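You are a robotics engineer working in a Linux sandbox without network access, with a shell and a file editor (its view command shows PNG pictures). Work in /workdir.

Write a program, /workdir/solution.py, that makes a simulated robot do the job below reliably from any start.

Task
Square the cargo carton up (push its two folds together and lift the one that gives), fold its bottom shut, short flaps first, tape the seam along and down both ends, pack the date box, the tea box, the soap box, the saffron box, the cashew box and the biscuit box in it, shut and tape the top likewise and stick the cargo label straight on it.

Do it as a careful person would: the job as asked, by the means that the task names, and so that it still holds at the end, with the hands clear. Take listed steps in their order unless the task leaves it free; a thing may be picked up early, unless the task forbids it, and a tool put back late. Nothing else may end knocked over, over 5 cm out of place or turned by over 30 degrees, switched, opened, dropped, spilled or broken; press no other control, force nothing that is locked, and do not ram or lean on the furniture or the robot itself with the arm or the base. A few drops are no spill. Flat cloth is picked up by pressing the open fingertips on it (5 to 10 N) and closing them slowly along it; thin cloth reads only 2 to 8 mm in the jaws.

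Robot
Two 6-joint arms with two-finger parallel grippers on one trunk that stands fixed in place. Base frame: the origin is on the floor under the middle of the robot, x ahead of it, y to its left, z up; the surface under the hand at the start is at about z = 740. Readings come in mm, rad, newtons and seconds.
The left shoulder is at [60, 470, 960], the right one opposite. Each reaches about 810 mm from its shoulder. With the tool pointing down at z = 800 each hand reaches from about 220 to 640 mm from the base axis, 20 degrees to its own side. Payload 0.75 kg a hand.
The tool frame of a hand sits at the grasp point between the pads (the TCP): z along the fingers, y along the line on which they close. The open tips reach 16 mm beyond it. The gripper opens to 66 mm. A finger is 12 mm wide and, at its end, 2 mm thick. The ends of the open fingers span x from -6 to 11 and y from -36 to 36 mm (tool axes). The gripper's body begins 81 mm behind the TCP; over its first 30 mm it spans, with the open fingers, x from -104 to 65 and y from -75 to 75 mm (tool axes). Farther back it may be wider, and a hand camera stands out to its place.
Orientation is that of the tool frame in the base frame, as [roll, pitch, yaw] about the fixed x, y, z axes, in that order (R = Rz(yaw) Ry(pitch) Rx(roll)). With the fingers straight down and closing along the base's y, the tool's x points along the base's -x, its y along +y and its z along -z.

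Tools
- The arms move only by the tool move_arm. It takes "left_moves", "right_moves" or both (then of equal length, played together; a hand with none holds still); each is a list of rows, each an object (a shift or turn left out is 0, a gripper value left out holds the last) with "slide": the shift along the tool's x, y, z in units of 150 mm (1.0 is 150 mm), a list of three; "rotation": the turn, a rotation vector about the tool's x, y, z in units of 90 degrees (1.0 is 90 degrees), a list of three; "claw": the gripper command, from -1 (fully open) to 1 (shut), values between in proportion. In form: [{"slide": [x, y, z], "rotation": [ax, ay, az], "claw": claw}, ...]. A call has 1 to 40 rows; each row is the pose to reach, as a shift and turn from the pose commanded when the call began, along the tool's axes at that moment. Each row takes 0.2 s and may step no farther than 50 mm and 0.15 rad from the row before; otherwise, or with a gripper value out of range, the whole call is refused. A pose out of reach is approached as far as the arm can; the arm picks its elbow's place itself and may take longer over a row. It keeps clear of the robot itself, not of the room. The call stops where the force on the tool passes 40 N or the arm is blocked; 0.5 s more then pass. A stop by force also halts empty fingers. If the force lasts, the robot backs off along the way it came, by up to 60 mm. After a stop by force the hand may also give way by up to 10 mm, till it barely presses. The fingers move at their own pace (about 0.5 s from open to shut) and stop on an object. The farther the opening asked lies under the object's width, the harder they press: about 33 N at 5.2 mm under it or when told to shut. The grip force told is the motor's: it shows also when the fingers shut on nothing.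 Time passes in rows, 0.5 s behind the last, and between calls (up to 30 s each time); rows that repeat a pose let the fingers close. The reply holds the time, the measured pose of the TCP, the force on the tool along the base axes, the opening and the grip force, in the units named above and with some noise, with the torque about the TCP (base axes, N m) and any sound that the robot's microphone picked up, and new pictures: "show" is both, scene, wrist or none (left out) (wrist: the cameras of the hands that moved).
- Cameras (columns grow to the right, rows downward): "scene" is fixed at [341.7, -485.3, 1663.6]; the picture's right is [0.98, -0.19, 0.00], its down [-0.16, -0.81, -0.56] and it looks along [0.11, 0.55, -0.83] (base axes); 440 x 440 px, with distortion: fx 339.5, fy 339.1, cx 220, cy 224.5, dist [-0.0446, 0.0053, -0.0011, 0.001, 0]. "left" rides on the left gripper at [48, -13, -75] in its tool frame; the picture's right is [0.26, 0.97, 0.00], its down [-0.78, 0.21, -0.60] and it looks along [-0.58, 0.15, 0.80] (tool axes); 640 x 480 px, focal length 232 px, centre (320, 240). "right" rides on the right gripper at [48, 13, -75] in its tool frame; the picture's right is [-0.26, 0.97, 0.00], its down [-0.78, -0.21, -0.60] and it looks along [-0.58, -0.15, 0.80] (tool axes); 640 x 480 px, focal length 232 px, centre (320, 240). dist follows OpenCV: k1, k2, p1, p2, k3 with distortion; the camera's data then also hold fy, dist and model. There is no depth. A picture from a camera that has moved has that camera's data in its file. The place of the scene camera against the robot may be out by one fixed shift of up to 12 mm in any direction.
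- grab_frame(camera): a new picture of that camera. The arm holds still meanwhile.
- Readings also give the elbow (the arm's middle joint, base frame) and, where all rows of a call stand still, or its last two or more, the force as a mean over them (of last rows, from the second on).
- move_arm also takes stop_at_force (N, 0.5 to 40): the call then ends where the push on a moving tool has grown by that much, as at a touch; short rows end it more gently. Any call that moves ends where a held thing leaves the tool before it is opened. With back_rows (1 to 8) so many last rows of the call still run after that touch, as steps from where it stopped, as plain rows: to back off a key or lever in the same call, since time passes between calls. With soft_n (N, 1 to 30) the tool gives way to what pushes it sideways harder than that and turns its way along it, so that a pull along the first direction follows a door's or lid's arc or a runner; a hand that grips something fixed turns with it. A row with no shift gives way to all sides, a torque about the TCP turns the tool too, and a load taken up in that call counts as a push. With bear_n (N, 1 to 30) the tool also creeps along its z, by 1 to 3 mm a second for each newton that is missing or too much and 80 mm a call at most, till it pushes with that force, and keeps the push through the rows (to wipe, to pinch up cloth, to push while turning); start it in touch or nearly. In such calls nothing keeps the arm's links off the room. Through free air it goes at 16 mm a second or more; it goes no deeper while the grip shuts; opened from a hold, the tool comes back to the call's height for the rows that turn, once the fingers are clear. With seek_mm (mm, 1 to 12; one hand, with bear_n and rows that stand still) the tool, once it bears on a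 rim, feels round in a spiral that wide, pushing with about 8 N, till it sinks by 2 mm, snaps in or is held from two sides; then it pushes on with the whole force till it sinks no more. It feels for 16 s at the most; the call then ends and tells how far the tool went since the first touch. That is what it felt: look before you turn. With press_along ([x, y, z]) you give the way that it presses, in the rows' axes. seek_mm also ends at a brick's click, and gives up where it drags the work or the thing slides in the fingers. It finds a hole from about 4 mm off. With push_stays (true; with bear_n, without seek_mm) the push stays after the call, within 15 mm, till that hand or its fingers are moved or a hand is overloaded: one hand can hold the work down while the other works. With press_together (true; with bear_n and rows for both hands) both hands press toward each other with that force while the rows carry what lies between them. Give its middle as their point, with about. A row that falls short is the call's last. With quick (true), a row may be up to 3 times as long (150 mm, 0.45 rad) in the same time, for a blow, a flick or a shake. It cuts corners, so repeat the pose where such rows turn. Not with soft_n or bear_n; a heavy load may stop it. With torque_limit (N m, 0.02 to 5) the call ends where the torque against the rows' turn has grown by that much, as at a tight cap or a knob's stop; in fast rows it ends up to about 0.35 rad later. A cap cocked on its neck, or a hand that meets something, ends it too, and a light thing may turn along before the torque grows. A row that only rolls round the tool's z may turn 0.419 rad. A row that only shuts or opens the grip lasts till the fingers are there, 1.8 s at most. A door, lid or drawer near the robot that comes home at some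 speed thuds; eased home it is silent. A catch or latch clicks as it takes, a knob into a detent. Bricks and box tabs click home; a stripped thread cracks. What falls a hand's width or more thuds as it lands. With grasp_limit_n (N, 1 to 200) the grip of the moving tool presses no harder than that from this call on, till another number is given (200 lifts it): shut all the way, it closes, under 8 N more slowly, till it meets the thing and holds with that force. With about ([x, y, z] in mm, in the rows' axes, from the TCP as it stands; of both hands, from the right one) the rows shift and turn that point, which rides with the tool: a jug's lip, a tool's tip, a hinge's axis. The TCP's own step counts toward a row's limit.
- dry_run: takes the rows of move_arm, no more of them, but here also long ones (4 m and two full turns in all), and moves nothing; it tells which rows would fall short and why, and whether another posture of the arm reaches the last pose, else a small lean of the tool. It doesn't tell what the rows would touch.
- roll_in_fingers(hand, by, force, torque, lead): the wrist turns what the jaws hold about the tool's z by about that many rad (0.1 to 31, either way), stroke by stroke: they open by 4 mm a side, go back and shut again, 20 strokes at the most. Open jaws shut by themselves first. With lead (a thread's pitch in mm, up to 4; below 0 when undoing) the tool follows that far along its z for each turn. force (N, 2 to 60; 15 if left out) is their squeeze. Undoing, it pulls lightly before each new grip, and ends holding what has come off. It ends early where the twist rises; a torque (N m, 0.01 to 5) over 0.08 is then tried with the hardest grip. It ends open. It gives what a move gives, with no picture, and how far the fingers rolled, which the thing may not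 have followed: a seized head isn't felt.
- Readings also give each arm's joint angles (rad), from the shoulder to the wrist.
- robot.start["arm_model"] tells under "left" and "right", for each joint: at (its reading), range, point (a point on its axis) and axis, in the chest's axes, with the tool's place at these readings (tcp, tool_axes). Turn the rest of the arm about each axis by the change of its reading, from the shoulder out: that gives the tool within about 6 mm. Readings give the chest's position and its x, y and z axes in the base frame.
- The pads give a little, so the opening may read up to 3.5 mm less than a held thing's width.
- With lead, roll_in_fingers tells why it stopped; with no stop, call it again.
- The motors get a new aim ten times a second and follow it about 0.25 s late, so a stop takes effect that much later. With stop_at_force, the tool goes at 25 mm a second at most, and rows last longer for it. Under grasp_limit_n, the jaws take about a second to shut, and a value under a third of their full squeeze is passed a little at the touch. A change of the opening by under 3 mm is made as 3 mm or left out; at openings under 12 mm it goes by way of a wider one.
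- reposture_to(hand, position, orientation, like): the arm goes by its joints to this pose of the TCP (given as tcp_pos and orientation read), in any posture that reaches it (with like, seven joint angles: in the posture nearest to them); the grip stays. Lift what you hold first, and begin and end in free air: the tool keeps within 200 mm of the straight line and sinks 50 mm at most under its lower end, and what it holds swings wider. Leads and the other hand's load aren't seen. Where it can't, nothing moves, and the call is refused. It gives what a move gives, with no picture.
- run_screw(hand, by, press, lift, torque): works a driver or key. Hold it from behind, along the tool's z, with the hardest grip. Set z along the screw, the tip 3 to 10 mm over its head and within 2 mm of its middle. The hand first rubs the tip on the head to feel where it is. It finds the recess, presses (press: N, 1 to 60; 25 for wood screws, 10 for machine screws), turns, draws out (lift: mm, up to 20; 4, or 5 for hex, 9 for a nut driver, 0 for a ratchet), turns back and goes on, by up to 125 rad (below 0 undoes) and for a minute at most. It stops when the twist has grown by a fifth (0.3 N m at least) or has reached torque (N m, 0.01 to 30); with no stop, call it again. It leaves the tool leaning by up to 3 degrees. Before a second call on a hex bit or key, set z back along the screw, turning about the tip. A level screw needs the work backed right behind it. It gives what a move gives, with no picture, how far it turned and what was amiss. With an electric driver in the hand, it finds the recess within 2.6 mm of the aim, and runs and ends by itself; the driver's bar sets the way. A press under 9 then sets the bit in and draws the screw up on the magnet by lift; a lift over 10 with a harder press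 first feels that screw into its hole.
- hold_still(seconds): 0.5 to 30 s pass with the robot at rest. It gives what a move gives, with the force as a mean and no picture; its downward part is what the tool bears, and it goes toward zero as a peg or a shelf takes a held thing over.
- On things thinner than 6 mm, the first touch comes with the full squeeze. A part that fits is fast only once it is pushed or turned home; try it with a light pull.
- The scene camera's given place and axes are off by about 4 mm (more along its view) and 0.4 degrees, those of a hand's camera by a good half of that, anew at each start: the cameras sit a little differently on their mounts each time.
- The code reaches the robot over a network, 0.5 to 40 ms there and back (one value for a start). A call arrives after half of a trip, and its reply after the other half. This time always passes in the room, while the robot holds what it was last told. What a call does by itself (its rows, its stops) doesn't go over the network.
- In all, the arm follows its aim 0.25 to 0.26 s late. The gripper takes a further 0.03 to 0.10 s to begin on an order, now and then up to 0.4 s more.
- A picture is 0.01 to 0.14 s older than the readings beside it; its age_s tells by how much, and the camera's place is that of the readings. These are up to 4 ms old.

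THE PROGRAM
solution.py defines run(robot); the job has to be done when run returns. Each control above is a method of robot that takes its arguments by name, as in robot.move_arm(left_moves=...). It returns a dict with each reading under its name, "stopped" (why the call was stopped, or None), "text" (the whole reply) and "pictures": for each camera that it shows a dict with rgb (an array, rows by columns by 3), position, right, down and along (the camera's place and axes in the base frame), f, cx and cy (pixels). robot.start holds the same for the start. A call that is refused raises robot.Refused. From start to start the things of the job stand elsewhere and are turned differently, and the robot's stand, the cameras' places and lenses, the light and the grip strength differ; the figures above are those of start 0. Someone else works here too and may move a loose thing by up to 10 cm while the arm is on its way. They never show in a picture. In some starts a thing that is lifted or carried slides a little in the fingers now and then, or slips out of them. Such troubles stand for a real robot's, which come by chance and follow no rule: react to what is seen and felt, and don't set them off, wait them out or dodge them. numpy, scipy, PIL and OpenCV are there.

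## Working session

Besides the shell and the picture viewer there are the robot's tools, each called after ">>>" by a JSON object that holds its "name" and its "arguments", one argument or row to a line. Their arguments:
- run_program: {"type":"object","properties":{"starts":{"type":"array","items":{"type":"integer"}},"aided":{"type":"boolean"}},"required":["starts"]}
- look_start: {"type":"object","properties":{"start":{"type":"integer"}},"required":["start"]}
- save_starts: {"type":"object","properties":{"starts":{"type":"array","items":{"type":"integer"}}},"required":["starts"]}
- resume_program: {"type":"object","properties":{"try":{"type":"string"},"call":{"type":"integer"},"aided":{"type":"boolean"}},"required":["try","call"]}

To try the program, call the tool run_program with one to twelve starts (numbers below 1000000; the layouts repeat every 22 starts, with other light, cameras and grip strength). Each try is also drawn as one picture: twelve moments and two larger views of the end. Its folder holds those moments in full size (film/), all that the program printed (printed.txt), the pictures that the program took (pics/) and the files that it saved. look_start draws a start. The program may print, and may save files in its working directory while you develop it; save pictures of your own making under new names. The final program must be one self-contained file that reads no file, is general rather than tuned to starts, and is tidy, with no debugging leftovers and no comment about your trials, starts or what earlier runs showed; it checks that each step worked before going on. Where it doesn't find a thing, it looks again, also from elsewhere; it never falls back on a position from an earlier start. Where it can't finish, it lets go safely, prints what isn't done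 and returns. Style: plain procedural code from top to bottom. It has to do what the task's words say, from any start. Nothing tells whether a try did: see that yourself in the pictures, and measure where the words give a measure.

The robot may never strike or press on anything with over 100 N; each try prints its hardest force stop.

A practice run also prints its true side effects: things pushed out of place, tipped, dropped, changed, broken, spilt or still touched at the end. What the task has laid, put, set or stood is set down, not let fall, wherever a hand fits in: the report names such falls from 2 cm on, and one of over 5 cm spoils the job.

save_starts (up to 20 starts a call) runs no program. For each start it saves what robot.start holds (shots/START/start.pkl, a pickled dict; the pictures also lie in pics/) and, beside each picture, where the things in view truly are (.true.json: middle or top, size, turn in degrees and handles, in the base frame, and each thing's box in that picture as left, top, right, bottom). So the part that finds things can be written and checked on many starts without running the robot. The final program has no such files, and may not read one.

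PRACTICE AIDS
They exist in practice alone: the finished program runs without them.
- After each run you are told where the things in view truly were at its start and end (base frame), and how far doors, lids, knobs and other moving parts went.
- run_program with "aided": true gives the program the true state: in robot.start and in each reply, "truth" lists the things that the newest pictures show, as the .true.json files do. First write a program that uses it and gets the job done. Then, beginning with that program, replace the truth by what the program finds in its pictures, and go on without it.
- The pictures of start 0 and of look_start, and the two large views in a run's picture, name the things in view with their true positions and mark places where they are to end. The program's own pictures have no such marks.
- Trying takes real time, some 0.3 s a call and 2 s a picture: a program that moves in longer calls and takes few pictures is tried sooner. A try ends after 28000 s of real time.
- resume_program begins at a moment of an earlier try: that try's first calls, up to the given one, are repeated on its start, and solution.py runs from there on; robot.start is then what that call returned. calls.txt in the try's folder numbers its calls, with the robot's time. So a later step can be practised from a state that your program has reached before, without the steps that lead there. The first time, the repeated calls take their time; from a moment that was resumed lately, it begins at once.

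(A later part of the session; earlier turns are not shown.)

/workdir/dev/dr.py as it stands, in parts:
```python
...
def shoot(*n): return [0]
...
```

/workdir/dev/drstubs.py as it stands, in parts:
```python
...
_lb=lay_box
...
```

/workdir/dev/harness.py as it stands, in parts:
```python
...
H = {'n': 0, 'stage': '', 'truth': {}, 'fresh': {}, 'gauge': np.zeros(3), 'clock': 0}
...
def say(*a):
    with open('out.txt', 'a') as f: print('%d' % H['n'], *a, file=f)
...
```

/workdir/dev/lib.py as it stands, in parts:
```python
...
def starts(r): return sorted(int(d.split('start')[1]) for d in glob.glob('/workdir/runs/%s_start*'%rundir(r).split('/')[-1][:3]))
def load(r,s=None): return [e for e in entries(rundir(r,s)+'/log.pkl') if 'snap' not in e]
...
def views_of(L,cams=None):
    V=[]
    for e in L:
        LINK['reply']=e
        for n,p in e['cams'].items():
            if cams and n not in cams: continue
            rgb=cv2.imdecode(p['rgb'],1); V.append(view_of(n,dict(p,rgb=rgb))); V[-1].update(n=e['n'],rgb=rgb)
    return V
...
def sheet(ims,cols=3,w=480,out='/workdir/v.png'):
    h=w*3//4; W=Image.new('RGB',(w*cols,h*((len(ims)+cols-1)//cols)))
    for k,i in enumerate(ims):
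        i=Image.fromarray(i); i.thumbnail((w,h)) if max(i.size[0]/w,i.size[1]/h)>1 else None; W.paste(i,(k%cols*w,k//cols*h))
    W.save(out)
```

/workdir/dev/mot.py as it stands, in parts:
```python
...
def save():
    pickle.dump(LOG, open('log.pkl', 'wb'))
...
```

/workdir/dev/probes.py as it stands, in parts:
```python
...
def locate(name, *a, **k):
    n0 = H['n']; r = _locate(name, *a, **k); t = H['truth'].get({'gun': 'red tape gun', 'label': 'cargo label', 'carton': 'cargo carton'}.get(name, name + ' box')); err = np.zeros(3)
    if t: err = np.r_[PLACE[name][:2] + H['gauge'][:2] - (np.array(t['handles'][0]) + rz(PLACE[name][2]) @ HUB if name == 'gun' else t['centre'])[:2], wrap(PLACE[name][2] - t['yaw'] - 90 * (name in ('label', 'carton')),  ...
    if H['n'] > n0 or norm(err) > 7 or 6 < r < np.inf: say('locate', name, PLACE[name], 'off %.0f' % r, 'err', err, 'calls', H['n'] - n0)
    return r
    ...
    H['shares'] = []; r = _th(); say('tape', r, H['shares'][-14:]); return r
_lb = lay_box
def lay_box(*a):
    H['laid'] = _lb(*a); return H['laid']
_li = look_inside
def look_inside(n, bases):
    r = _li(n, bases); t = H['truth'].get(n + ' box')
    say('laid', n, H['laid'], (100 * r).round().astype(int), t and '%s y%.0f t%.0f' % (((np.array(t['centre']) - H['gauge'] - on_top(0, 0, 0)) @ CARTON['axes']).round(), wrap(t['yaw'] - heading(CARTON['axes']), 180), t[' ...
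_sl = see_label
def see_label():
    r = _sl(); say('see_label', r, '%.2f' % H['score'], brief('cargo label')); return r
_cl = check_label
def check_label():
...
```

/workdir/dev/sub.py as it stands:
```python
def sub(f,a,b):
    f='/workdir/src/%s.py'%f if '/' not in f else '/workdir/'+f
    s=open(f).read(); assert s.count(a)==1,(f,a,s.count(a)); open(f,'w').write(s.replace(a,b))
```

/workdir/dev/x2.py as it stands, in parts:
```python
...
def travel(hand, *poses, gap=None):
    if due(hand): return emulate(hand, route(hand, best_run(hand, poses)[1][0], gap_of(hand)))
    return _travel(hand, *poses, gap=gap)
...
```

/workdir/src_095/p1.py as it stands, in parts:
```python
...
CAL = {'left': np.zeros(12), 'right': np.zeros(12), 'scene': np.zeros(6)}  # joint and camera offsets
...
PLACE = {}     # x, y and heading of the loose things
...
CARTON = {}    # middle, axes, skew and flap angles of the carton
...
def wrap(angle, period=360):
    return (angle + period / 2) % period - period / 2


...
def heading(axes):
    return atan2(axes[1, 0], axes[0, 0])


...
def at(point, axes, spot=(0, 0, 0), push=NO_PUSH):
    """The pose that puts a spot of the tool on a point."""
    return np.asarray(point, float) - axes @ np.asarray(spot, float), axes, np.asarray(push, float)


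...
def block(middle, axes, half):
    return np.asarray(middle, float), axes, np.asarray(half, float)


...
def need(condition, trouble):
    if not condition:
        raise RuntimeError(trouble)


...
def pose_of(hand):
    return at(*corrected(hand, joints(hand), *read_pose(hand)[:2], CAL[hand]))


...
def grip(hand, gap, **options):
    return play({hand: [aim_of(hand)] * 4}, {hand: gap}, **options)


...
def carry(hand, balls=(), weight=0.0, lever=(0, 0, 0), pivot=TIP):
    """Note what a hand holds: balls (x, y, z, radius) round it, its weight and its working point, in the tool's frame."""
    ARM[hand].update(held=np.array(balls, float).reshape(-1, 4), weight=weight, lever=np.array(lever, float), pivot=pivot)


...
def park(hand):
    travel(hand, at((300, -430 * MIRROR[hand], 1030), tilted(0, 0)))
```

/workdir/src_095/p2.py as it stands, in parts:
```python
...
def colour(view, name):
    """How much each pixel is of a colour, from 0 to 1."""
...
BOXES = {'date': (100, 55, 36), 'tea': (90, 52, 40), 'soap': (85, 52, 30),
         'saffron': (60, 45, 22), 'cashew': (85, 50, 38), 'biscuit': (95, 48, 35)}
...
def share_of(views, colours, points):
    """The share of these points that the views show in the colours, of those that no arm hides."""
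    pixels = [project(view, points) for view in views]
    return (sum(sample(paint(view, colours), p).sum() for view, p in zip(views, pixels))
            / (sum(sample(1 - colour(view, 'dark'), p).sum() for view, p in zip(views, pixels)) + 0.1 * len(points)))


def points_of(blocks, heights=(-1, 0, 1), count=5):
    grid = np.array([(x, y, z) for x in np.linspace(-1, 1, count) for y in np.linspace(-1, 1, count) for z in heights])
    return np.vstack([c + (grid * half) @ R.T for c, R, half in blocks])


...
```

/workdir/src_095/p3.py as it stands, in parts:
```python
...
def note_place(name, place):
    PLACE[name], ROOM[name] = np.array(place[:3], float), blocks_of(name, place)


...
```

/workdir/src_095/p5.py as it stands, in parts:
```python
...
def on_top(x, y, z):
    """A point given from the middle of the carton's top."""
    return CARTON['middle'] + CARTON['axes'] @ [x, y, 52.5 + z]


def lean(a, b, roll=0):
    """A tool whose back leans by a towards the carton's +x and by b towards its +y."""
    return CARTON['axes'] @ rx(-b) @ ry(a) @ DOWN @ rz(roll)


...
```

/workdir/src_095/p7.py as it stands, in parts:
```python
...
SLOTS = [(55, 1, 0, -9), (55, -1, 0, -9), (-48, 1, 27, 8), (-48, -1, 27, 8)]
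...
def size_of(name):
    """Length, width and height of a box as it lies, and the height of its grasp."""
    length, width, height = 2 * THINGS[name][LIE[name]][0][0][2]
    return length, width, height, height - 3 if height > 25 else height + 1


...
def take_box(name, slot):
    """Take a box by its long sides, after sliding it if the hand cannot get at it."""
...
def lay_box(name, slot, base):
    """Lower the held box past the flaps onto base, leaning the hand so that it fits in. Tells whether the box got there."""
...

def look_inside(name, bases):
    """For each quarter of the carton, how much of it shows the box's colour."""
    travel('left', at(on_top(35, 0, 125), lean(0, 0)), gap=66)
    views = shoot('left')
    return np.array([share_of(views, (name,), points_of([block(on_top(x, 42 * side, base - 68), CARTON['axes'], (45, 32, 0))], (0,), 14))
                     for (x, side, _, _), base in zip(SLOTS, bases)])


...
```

View /workdir/runs/096_start95/film.png

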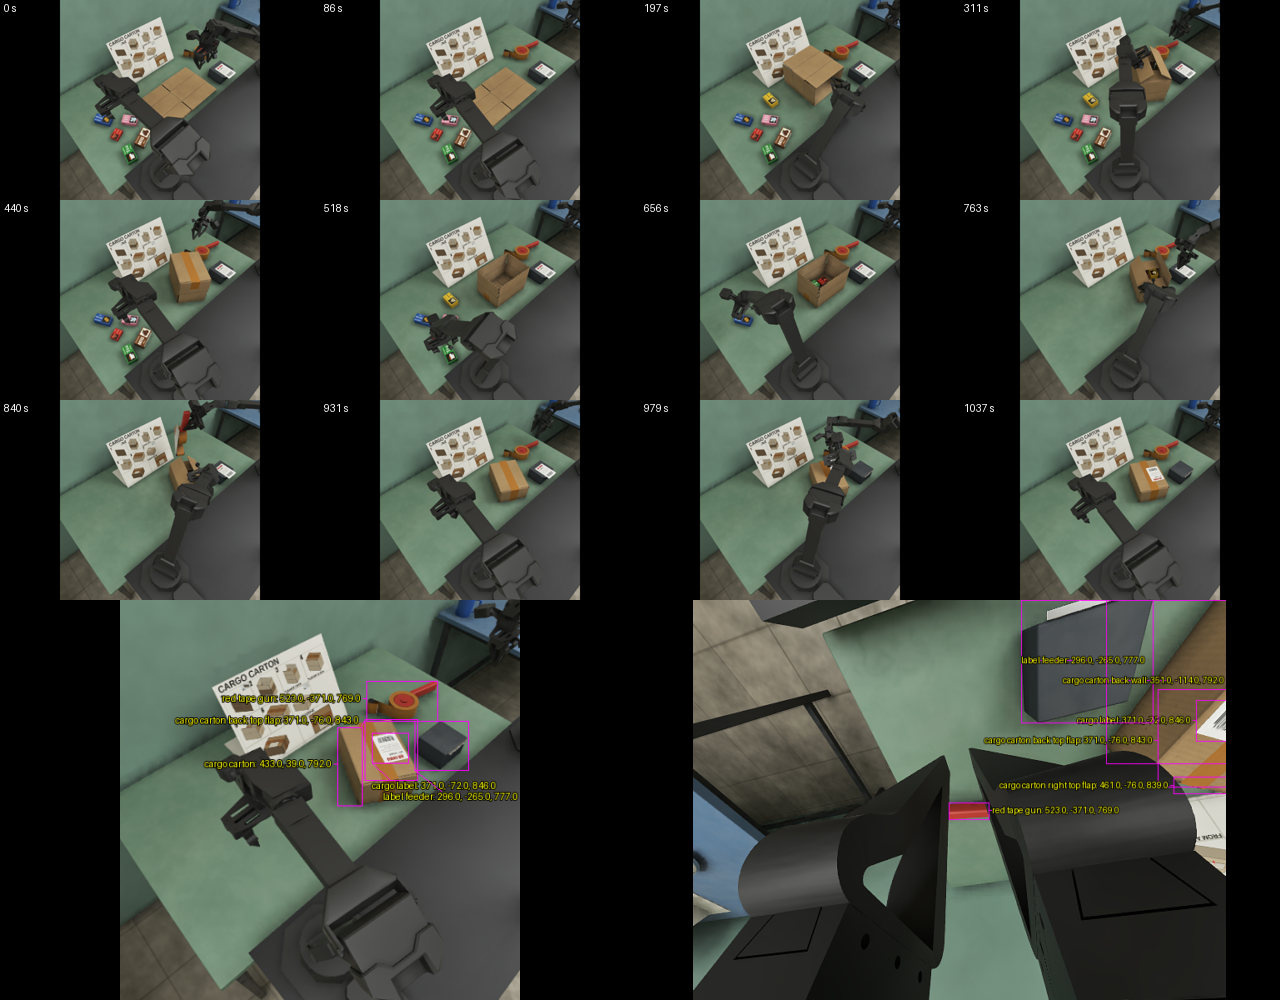

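```bash
cd /workdir; grep -n "'label'" dev/probes.py | cut -c1-420; cat > /tmp/t.py <<'E'
exec(open('/workdir/dev/lib.py').read())
L=load('096','95'); old=None
for e in L:
    if e['n']>450:
        for t in e.get('truth',[]):
            if t['name']=='cargo label':
                v=str({k:t[k] for k in t if k not in ('box','name','boxes')})
                if v!=old: print(e['n'],e['tag'][-22:],v[:200]); old=v
E=[e for e in L if e['n']>=468 and e['cams']]
V=views_of(E,['left'])
Image.fromarray(V[0]['rgb']).resize((1280,960),Image.LANCZOS).save('/workdir/v.png')
E
python3 /tmp/t.py
```

```text
18:    n0 = H['n']; r = _locate(name, *a, **k); t = H['truth'].get({'gun': 'red tape gun', 'label': 'cargo label', 'carton': 'cargo carton'}.get(name, name + ' box')); err = np.zeros(3)
19:    if t: err = np.r_[PLACE[name][:2] + H['gauge'][:2] - (np.array(t['handles'][0]) + rz(PLACE[name][2]) @ HUB if name == 'gun' else t['centre'])[:2], wrap(PLACE[name][2] - t['yaw'] - 90 * (name in ('label', 'carton')), 180)]
59:        t and say('label', ((np.array(t['centre']) - H['gauge'] - on_top(0, 0, 0)) @ CARTON['axes']).round(), 'y%.1f' % wrap(t['yaw'] - heading(CARTON['axes']) - 90, 180), t['tilt'], t['foot_top_z'], '%.2f' % H['score'])
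451 bel/see_label/look:605 {'centre': [377.0, -77.0, 904.0], 'size': [76.0, 114.0, 0.0], 'yaw': 61.0, 'tilt': 51, 'foot_top_z': [861.0, 947.0]}
455 arton/stick_label:1914 {'centre': [372.0, -73.0, 904.0], 'size': [76.0, 114.0, 0.0], 'yaw': 63.0, 'tilt': 51, 'foot_top_z': [862.0, 947.0]}
456 arton/stick_label:1916 {'centre': [368.0, -70.0, 859.0], 'size': [76.0, 114.0, 0.0], 'yaw': 64.0, 'tilt': 3, 'foot_top_z': [845.0, 873.0]}
457 stick_label/travel:481 {'centre': [368.0, -70.0, 858.0], 'size': [76.0, 114.0, 0.0], 'yaw': 64.0, 'tilt': 2, 'foot_top_z': [845.0, 872.0]}
458 arton/stick_label:1918 {'centre': [368.0, -71.0, 858.0], 'size': [76.0, 114.0, 0.0], 'yaw': 63.0, 'tilt': 2, 'foot_top_z': [845.0, 871.0]}
459 arton/stick_label:1921 {'centre': [366.0, -70.0, 859.0], 'size': [76.0, 114.0, 0.0], 'yaw': 63.0, 'tilt': 0, 'foot_top_z': [845.0, 873.0]}
460 arton/stick_label:1923 {'centre': [371.0, -72.0, 846.0], 'size': [76.0, 114.0, 0.0], 'yaw': 63.0, 'tilt': 0, 'foot_top_z': [845.0, 847.0]}
461 arton/stick_label:1924 {'centre': [371.0, -72.0, 846.0], 'size': [76.0, 114.0, 0.0], 'yaw': 63.0, 'tilt': 0, 'foot_top_z': [844.0, 847.0]}
```

View /workdir/v.png

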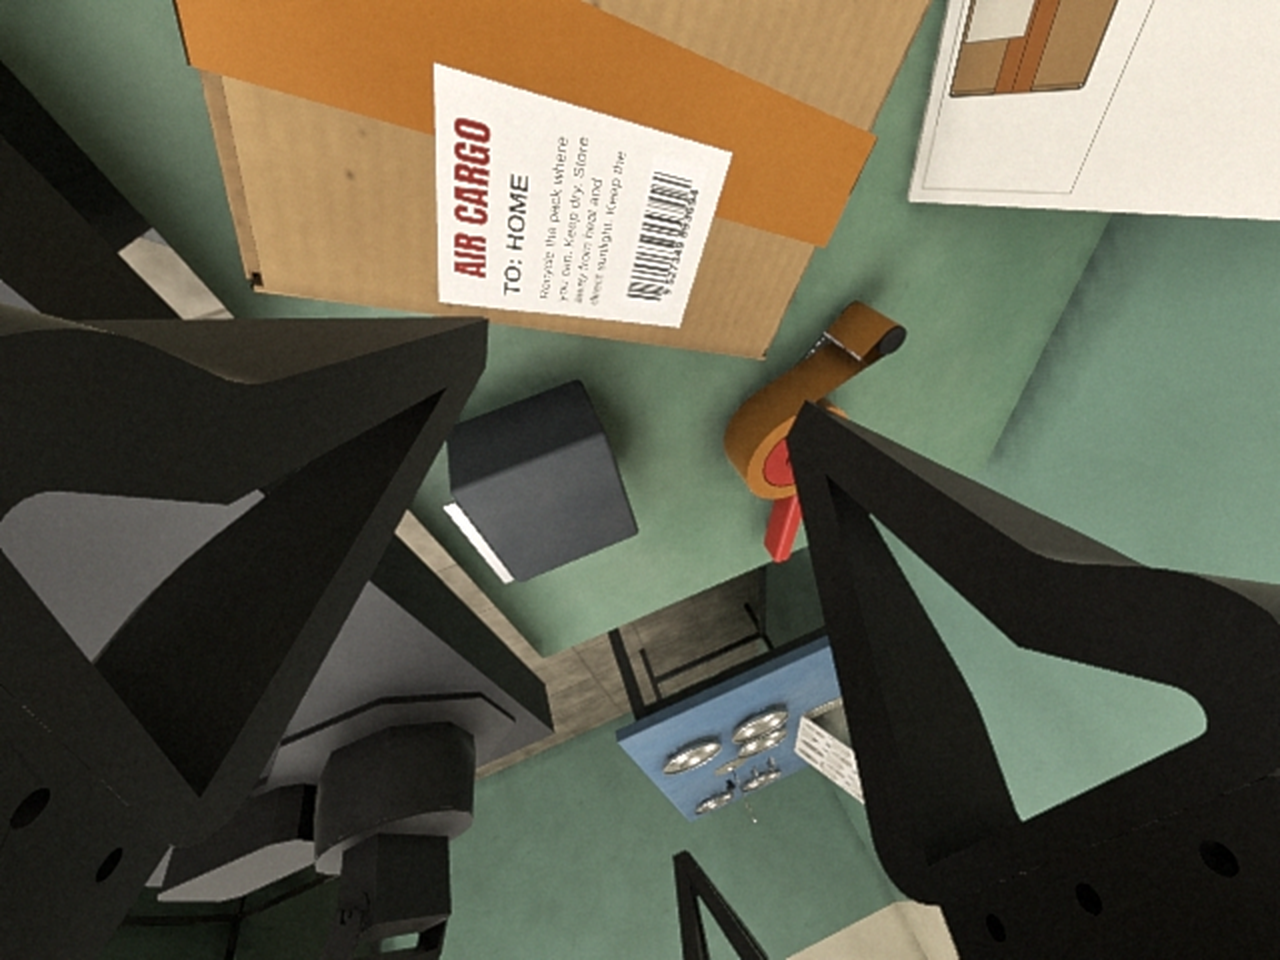

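```bash
cd /workdir; grep -hE '^[0-9]+ label \[' runs/08*/out.txt runs/09*/out.txt | sed 's/.*y/y/' | awk '{print $3,$4}' | sort | uniq -c;  grep -hE '^[0-9]+ label \[' runs/08[6-9]*/out.txt runs/09*/out.txt | sed 's/.*y//' | awk '{print $1}' | sort -n | tr '\n' ' '
```

```text
     33 [844.0, 845.0]
      2 [844.0, 846.0]
      1 [844.0, 847.0]
```

```bash
cd /workdir; grep -hE 'laid' runs/089*/out.txt runs/096*/out.txt runs/088*/out.txt | python3 -c "
import sys,re,collections
D=collections.defaultdict(list)
for l in sys.stdin:
    m=re.match(r'\d+ laid (\w+) (\w+) \[([^\]]*)\] (.*)',l)
    if not m: continue
    v=list(map(int,m[3].split()))
    D[m[1],m[2]].append((max(v),m[4].split()[-1]))
for k,v in D.items(): print(k,len(v),sorted(x[0] for x in v)[:8],sorted(int(x[1][1:]) for x in v if x[1][0]=='t')[-5:])
"; python3 -m pyflakes --version 2>&1 | head -1; cat src/p?.py | awk '{ if (length>140) n++; if (length>m) m=length } END {print n, m}'
```

```text
python3.13: No module named pyflakes
17 171Traceback (most recent call last):
  File "<string>", line 7, in <module>
    v=list(map(int,m[3].split()))
ValueError: invalid literal for int() with base 10: '50.'
```

```bash
cd /workdir; grep -hE 'laid' runs/089*/out.txt runs/096*/out.txt  | python3 -c "
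import sys,re,collections
D=collections.defaultdict(list)
for l in sys.stdin:
    m=re.match(r'\d+ laid (\w+) (\w+) \[([^\]]*)\] (.*)',l)
    if not m: continue
    v=list(map(float,m[3].split()))
    D[m[1],m[2]].append((int(max(v)),m[4].split()[-1]))
for k,v in D.items(): print(k,len(v),sorted(x[0] for x in v)[:8],sorted(int(x[1][1:]) for x in v if x[1][0]=='t')[-5:])
"; cat src/p?.py > /tmp/all.py; python3 - <<'E'
import ast,collections,re
src=open('/tmp/all.py').read(); t=ast.parse(src)
names=collections.Counter(n.id for n in ast.walk(t) if isinstance(n,ast.Name) and isinstance(n.ctx,ast.Load))
top=[n.name for n in t.body if isinstance(n,ast.FunctionDef)]+[x.id for n in t.body if isinstance(n,ast.Assign) for tg in n.targets for x in ast.walk(tg) if isinstance(x,ast.Name) and isinstance(x.ctx,ast.Store)]
print('unused',[n for n in top if not names[n]]); print('dups',[n for n,c in collections.Counter(top).items() if c>1])
for f in ast.walk(t):
    if isinstance(f,ast.FunctionDef):
        used={n.id for n in ast.walk(f) if isinstance(n,ast.Name) and isinstance(n.ctx,ast.Load)}
        st={n.id for n in ast.walk(f) if isinstance(n,ast.Name) and isinstance(n.ctx,ast.Store)}|{a.arg for a in f.args.args}
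        if st-used-{'_'}: print(f.name,st-used-{'_'})
print([ (i+1,len(l)) for i,l in enumerate(src.split('\n')) if len(l)>140])
E
```

```text
('date', 'True') 22 [27, 27, 31, 31, 32, 32, 33, 33] [0, 0, 0, 0, 0]
('tea', 'True') 22 [32, 32, 33, 33, 33, 33, 33, 34] [0, 0, 0, 0, 0]
('soap', 'True') 22 [15, 16, 17, 20, 21, 23, 23, 25] [0, 0, 0, 0, 0]
('saffron', 'True') 22 [27, 28, 28, 29, 29, 29, 30, 30] [0, 0, 0, 0, 0]
('cashew', 'True') 22 [10, 10, 11, 13, 13, 15, 17, 18] [0, 0, 0, 0, 0]
('biscuit', 'False') 4 [0, 0, 0, 0] [0, 0, 0, 0]
('biscuit', 'True') 22 [30, 32, 33, 33, 34, 34, 34, 34] [0, 0, 0, 0, 0]
unused []
dups []
agreement {'marks'}
[(592, 144), (847, 151), (864, 153), (1039, 149), (1062, 143), (1086, 143), (1104, 158), (1134, 171), (1184, 144), (1307, 150), (1345, 149), (1368, 153), (1389, 150), (1486, 151), (1602, 143), (1708, 143), (1861, 164)]
```

```bash
cd /workdir; grep -E 'laid (cashew|soap)' runs/089*/out.txt runs/096*/out.txt | sed 's/runs.//; s/.out.txt:/ /' | tr -d '[]' | awk '{m=0; for(i=6;i<=9;i++) if($i>m)m=$i; print m,$1,$2,$4}' | sort -n | head -6 > /tmp/low.txt; cat /tmp/low.txt; cat > /tmp/t.py <<'E'
exec(open('/workdir/dev/lib.py').read())
ims=[]
for l in list(open('/tmp/low.txt'))[:6:2]:
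    _,r,n,name=l.split(); L=load(r[:3],r.split('start')[1]); views_of([e for e in L if e['cams'] and e['n']<int(n)][-12:])
    v=views_of([e for e in L if e['n']==int(n)])[0]; ims+= [v['rgb'], (np.stack([colour(v,name)]*3,-1)*255).astype(np.uint8)]
sheet(ims[::2]+ims[1::2],3,480)
E
python3 /tmp/t.py
```

```text
10 096_start92 312 cashew
10 096_start93 354 cashew
11 089_start49 336 cashew
13 089_start44 388 cashew
13 089_start45 332 cashew
15 089_start38 312 cashew
```

View /workdir/v.png

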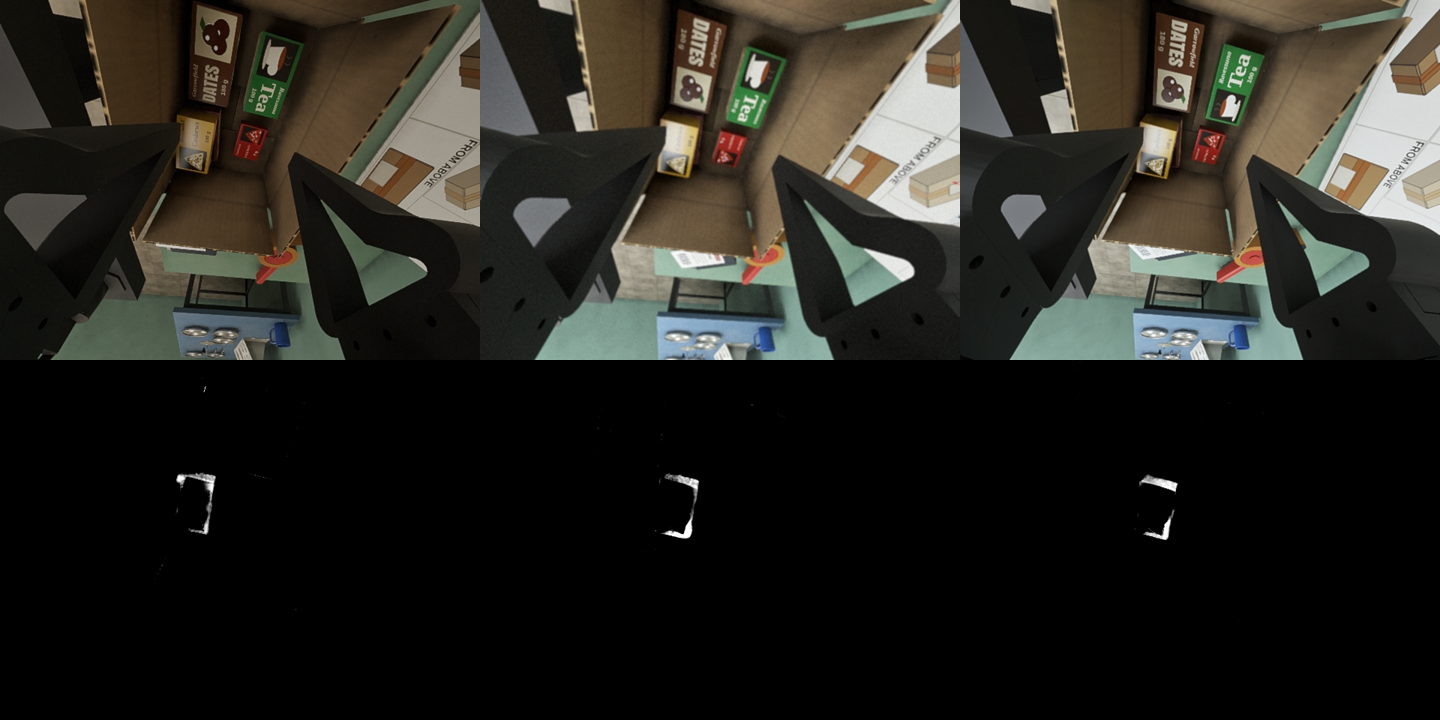

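```bash
cd /workdir; cat > /tmp/t.py <<'E'
exec(open('/workdir/dev/lib.py').read())
import collections
D=collections.defaultdict(list)
for r in ('096','089'):
  for s in starts(r):
    L=load(r,s); E=[e for e in L if 'look_inside' in e['tag'] and e['cams']]
    if not E: continue
    views_of([e for e in L if e['cams'] and e['n']<E[0]['n']][-12:])
    CAL.update(E[0]['cal'])
    # the share of each box's colour in the view taken before that box went in
    for k,name in enumerate(BOXES):
        e=E[max(k-1,0)]; CARTON.update(e['carton']); v=views_of([e])
        sh=[share_of(v,(name,),points_of([block(on_top(x,42*side,-68),CARTON['axes'],(45,32,0))],(0,),14)) for x,side,_,_ in SLOTS]
        D[name].append(int(100*max(sh if k else sh[1:])))
for k,v in D.items(): print(k,sorted(v))
E
python3 /tmp/t.py
```

```text
date [0, 0, 2, 4, 5, 5, 6, 7, 7, 8, 8, 8, 9, 10, 10, 11, 12, 13, 13, 15, 15, 20]
tea [0, 0, 0, 0, 0, 0, 0, 0, 0, 0, 0, 0, 0, 0, 0, 0, 0, 0, 0, 0, 0, 0]
soap [0, 0, 0, 0, 0, 0, 0, 0, 0, 0, 0, 0, 0, 0, 0, 0, 0, 0, 0, 0, 0, 0]
saffron [3, 5, 5, 5, 5, 6, 6, 6, 6, 6, 7, 7, 9, 9, 9, 10, 10, 11, 13, 13, 14, 17]
cashew [0, 0, 0, 0, 0, 0, 0, 0, 0, 0, 0, 0, 0, 0, 0, 0, 0, 0, 0, 0, 0, 0]
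biscuit [0, 0, 0, 0, 0, 0, 0, 0, 0, 0, 0, 0, 0, 0, 0, 0, 0, 0, 0, 0, 0, 0]
```

```bash
cd /workdir; cat > /tmp/e.py <<'E'
exec(open('/workdir/dev/sub.py').read())
s=open('/workdir/src/p7.py').read()
a=s.index('def look_inside')
s=s[:a]+'''def look_inside(bases):
    """For each box, how much of each quarter of the carton shows its colour."""
    travel('left', at(on_top(35, 0, 125), lean(0, 0)), gap=66)
    views = shoot('left')
    quarters = [block(on_top(x, 42 * side, base - 68), CARTON['axes'], (45, 32, 0)) for (x, side, _, _), base in zip(SLOTS, bases)]
    return {name: np.array([share_of(views, (name,), points_of([quarter], (0,), 14)) for quarter in quarters]) for name in BOXES}


def pack():
    """Lay each box in the lowest quarter and see it there. One that slips is picked up again, unless it has fallen in."""
    park('right')
    bases = np.zeros(len(SLOTS))
    shares = look_inside(bases)
    for name in BOXES:
        for attempt in range(6):
            need(attempt < 5, 'the %s box keeps slipping' % name)
            number = np.flatnonzero(bases <= bases.min() + 8)[0]
            take_box(name, SLOTS[number])
            laid = lay_box(name, SLOTS[number], bases[number])
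            carry('left')
            under_hand = np.r_[pose_of('left')[0][:2], PLACE[name][2]]
            before, shares = shares, look_inside(bases)
            gain = shares[name] - before[name]
            if laid and gain[number] > 0.02:
                bases[number] += size_of(name)[2]
                break
            if gain.max() > 0.07:
                bases[gain > 0.4 * gain.max()] += BOXES[name][2] + 6
                break
            note_place(name, under_hand)
            locate(name, 'left')
    grip('left', 66, grasp_limit_n=200)


'''
open('/workdir/src/p7.py','w').write(s)
E
python3 /tmp/e.py; tail -c 200 src/p6.py | cat -A | tail -4; grep -n "look_inside" -A3 dev/probes.py dev/drstubs.py dev/dr.py | cut -c1-330; cat dev/x2.py | cut -c1-200
```

```text
            slide_gun(home)$
    need(off() < 42, 'the tape gun is not back in its place')$
$
$
dev/probes.py:47:_li = look_inside
dev/probes.py:48:def look_inside(n, bases):
dev/probes.py-49-    r = _li(n, bases); t = H['truth'].get(n + ' box')
dev/probes.py-50-    say('laid', n, H['laid'], (100 * r).round().astype(int), t and '%s y%.0f t%.0f' % (((np.array(t['centre']) - H['gauge'] - on_top(0, 0, 0)) @ CARTON['axes']).round(), wrap(t['yaw'] - heading(CARTON['axes']), 180), t['tilt'])); return r
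dev/probes.py-51-_sl = see_label
# emulated slips: DROPS = list of (text in where(), number of the occurrence)
DICE = {}
def emulate(hand, path):
    k = max(1, int(len(path) * DICE['d'].uniform(0.22, 0.95))); n = min(len(path), k + 3); held = ARM[hand]['held']; ARM[hand]['held'] = held[:0]
    play({hand: path[:n]}, {hand: ([None] * k + [66] * 3)[:n]}); grip(hand, 66); grip(hand, 0); ARM[hand]['held'] = held
    say('!! DROP', where(), k, len(path), path[k - 1][0]); resync(hand); return False
def due(hand):
    if 'd' not in DICE:
        DICE['d'] = np.random.default_rng(int(abs(LINK['robot'].start['right_tcp_pos'][0] * 1e3 + LINK['robot'].start['left_tcp_pos'][2] * 10))); DICE['plan'] = PLAN(DICE['d']); DICE['count'] = {}
    if not len(ARM[hand]['held']) or gap_of(hand) < 0.4: return False
    f = [x.name for x in traceback.extract_stack() if x.name in DICE['plan']]
    if not f: return False
    DICE['count'][f[-1]] = DICE['count'].get(f[-1], 0) + 1
    return DICE['count'][f[-1]] in DICE['plan'][f[-1]]
_travel, _glide = travel, glide
def travel(hand, *poses, gap=None):
    if due(hand): return emulate(hand, route(hand, best_run(hand, poses)[1][0], gap_of(hand)))
    return _travel(hand, *poses, gap=gap)
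def glide(hand, *poses, **k):
    if len(poses) == 9 and 'carry_by_flap' in where() and due(hand):
        st = [aim_of(hand)] + list(poses)
        return emulate(hand, [between(a, b, (i + 1) / n) for a, b in zip(st, st[1:]) for n in [steps_between(a, b, 10, 5.7)] for i in range(n)])
    return _glide(hand, *poses, **k)
```

```bash
cd /workdir; python3 - <<'E'
s=open('dev/probes.py').read()
a=s.index("_lb = lay_box"); b=s.index("_sl = see_label")
s=s[:a]+'''_lb = lay_box
def lay_box(*a):
    H['box'] = a[0]; H['laid'] = _lb(*a); return H['laid']
_li = look_inside
def look_inside(bases):
    r = _li(bases); n = H.get('box'); old, H['inside'] = H.get('inside'), r
    if n:
        t = H['truth'].get(n + ' box')
        say('laid', n, H['laid'], (100 * (r[n] - old[n])).round().astype(int), t and '%s y%.0f t%.0f' % (((np.array(t['centre']) - H['gauge'] - on_top(0, 0, 0)) @ CARTON['axes']).round(), wrap(t['yaw'] - heading(CARTON['axes']), 180), t['tilt']))
    return r
'''+s[b:]
open('dev/probes.py','w').write(s)
E
cat dev/drstubs.py | cut -c1-200; awk 'length>140 {print FILENAME":"FNR": "$0}' src/p?.py
```

```text
_drag=drag
def drag(name,goal,*a):
    D['info'].append('drag %s %s->%s'%(name,PLACE[name].round(),goal.round())); D['target']=name; _drag(name,goal,*a)
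_mr=make_room
def make_room():
    _mr(); D['info'].append('cost %.0f'%squaring_cost(PLACE['carton']))
def see_gun():
    own=HANGING; handle=own@[-38,0,6]; GUN.update(roller=handle+own@ROLLER,axes=own)
    carry('right', [(*(handle + own @ ball[:3]), ball[3]) for ball in GUN_BALLS], 4.0, handle + own @ [100, 10, 0], GUN['roller']); return True
_th=tape_holds
def share_of(*a): return 1
def view_of(*a): return 0
_tg=take_gun
def take_gun(): D['target']='gun'; D['held']=20; _tg()
_pg=put_gun_down
def put_gun_down(): r=_pg(); D['held']=2; return r
_tb=take_box
def take_box(n,slot):
    D['target']=n; D['held']=BOXES[n][1]; c=best_grasp(n,slot,PLACE[n])
    if c[0]>12: D['info'].append('%s %.0f/%d'%(n,c[0],c[2]))
    _tb(n,slot)
_lb=lay_box
def lay_box(*a): r=_lb(*a); D['held']=2; return r
_tl=take_label
def take_label(): D['target']='label'; _tl()
_fp=free_place
def free_place(*a):
    r=_fp(*a)
    if norm(r-a)>0: D['info'].append('free %s'%(r-a)[:2])
    return r
def fit(views,model,guess,*a): return np.array(guess,float)
def check_label(): look('left', on_top(60, 0, 220), on_top(0, 20, 0), CARTON['axes'][:, 0])
_look=look
def look(*a):
    r=_look(*a)
    if not r: D['info'].append('no look %s %s'%(D['stage'],a[0]))
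    return r
src/p2.py:94:     return blacked_out(view, [pose_of(hand)[0] + pose_of(hand)[1] @ ball[:3] + ball[3] * shell for hand in HANDS for ball in ARM[hand]['held']])
src/p2.py:349:     areas = [] if near is None else [(near[2] + np.arange(-swing, swing + 1, 6), near[:2], (far, far)) for far, swing in ((24, 30), (0, 0), (130, 30))]
src/p3.py:4: THINGS = {name: [(box_blocks(size), (name,), 0.14, on_table, range(0, 180, 10)) for size in ((a, b, c), (a, c, b))] for name, (a, b, c) in BOXES.items()}
src/p3.py:179:             score, values = max([(score, values)] + [fitted(skew) for skew in ((0, 30, 60, FLAT_SKEW) if lies else (guess[3],))], key=lambda x: x[0])
src/p3.py:202:     return max(0, wanted - min(distances(points_of(blocks, (-1, 1), 3), others).min(), distances(points_of(others, (-1, 1), 3), blocks).min()))
src/p4.py:22:     slants = {hand: min([(tilt, swing) for tilt in range(10, 71, 5) for swing in (0, -20, 20)], key=lambda s: cost(hand, s)) for hand in spots}
src/p4.py:40:         return cost(goal) + abs(goal[2] - near[2]) / 10 + 2 * sum(crowding(blocks_of(name, near + (goal - near) * share), 4, name) for share in (0.3, 0.6, 1))
src/p4.py:70:     cost += lack_of_room('left', [left_fold(place, 3, 0), left_fold(place, -15, 52, tilt=50)], 0, ('carton', 'table')) + lack_of_room('right', arc, 0, ('carton', 'table'))
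src/p4.py:120:     glide_both([squeeze(start, 0)] + [squeeze(angle, force) for angle, force in ramp_up if angle >= start] + [prop(74, 3), prop(84, 3)], step=5)
src/p5.py:32:         axes = lean(np.interp(angle, [0, 50, 90], [-20, -30, -40]), np.interp(angle, [0, 50, 90], [20, 15, 20]), np.interp(angle, [35, 85], [-90, 0]))
src/p5.py:70:     done = play({hand: [short_flap_pose(hand, a, gap, min(a / 2, 8)) for a, gap in zip(angles, gaps)] for hand in HANDS}, dict.fromkeys(HANDS, gaps))
src/p5.py:93:     glide('right', moved(aim_of('right'), CARTON['axes'] @ [0, 10, 15]), at(on_top(-75, 30, 70), axes), at(on_top(-45, 70, 125), lean(-12, 25)), step=15)
src/p5.py:114:     glide('left', *[moved(hold, -back * hold[1][:, 2] - side * CARTON['axes'][:, 1]) for back, side in ((12, 3), (50, 4), (100, 4))], gap=34, step=10)
src/p6.py:75:     GUN['values'] = fit(views, model, GUN.get('values', np.zeros(6)) * [0, 1, 0, 1, 0, 1], [1.5, 8, 1.5, 8, 1.5, 8], red_on_rest, (50, 25, 10, 4), 4.0)
src/p6.py:191:     roll((x + 2, -TAIL, 48, -5), (x + 14, -60, 54, -2), (x + 20, -68, 58, -2), (x + 22, -74, 62, -2), (x + 24, -76, 70, -2), (x + 40, -74, 70))
src/p7.py:54:         return {hand: on_edge(hand, np.array([x, y, z]), angle - DIAGONAL, pitch, 180, 0, force, back) for hand, pitch in zip(HANDS, (30, 59))}
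src/p8.py:28:     return pitch / 5 + (1000 if run is None else strain(run)) + lack_of_room('right', label_approach(pitch)[:2] + [on_feeder(pitch, pitch, 16)], 66, ('label',), 16)
```

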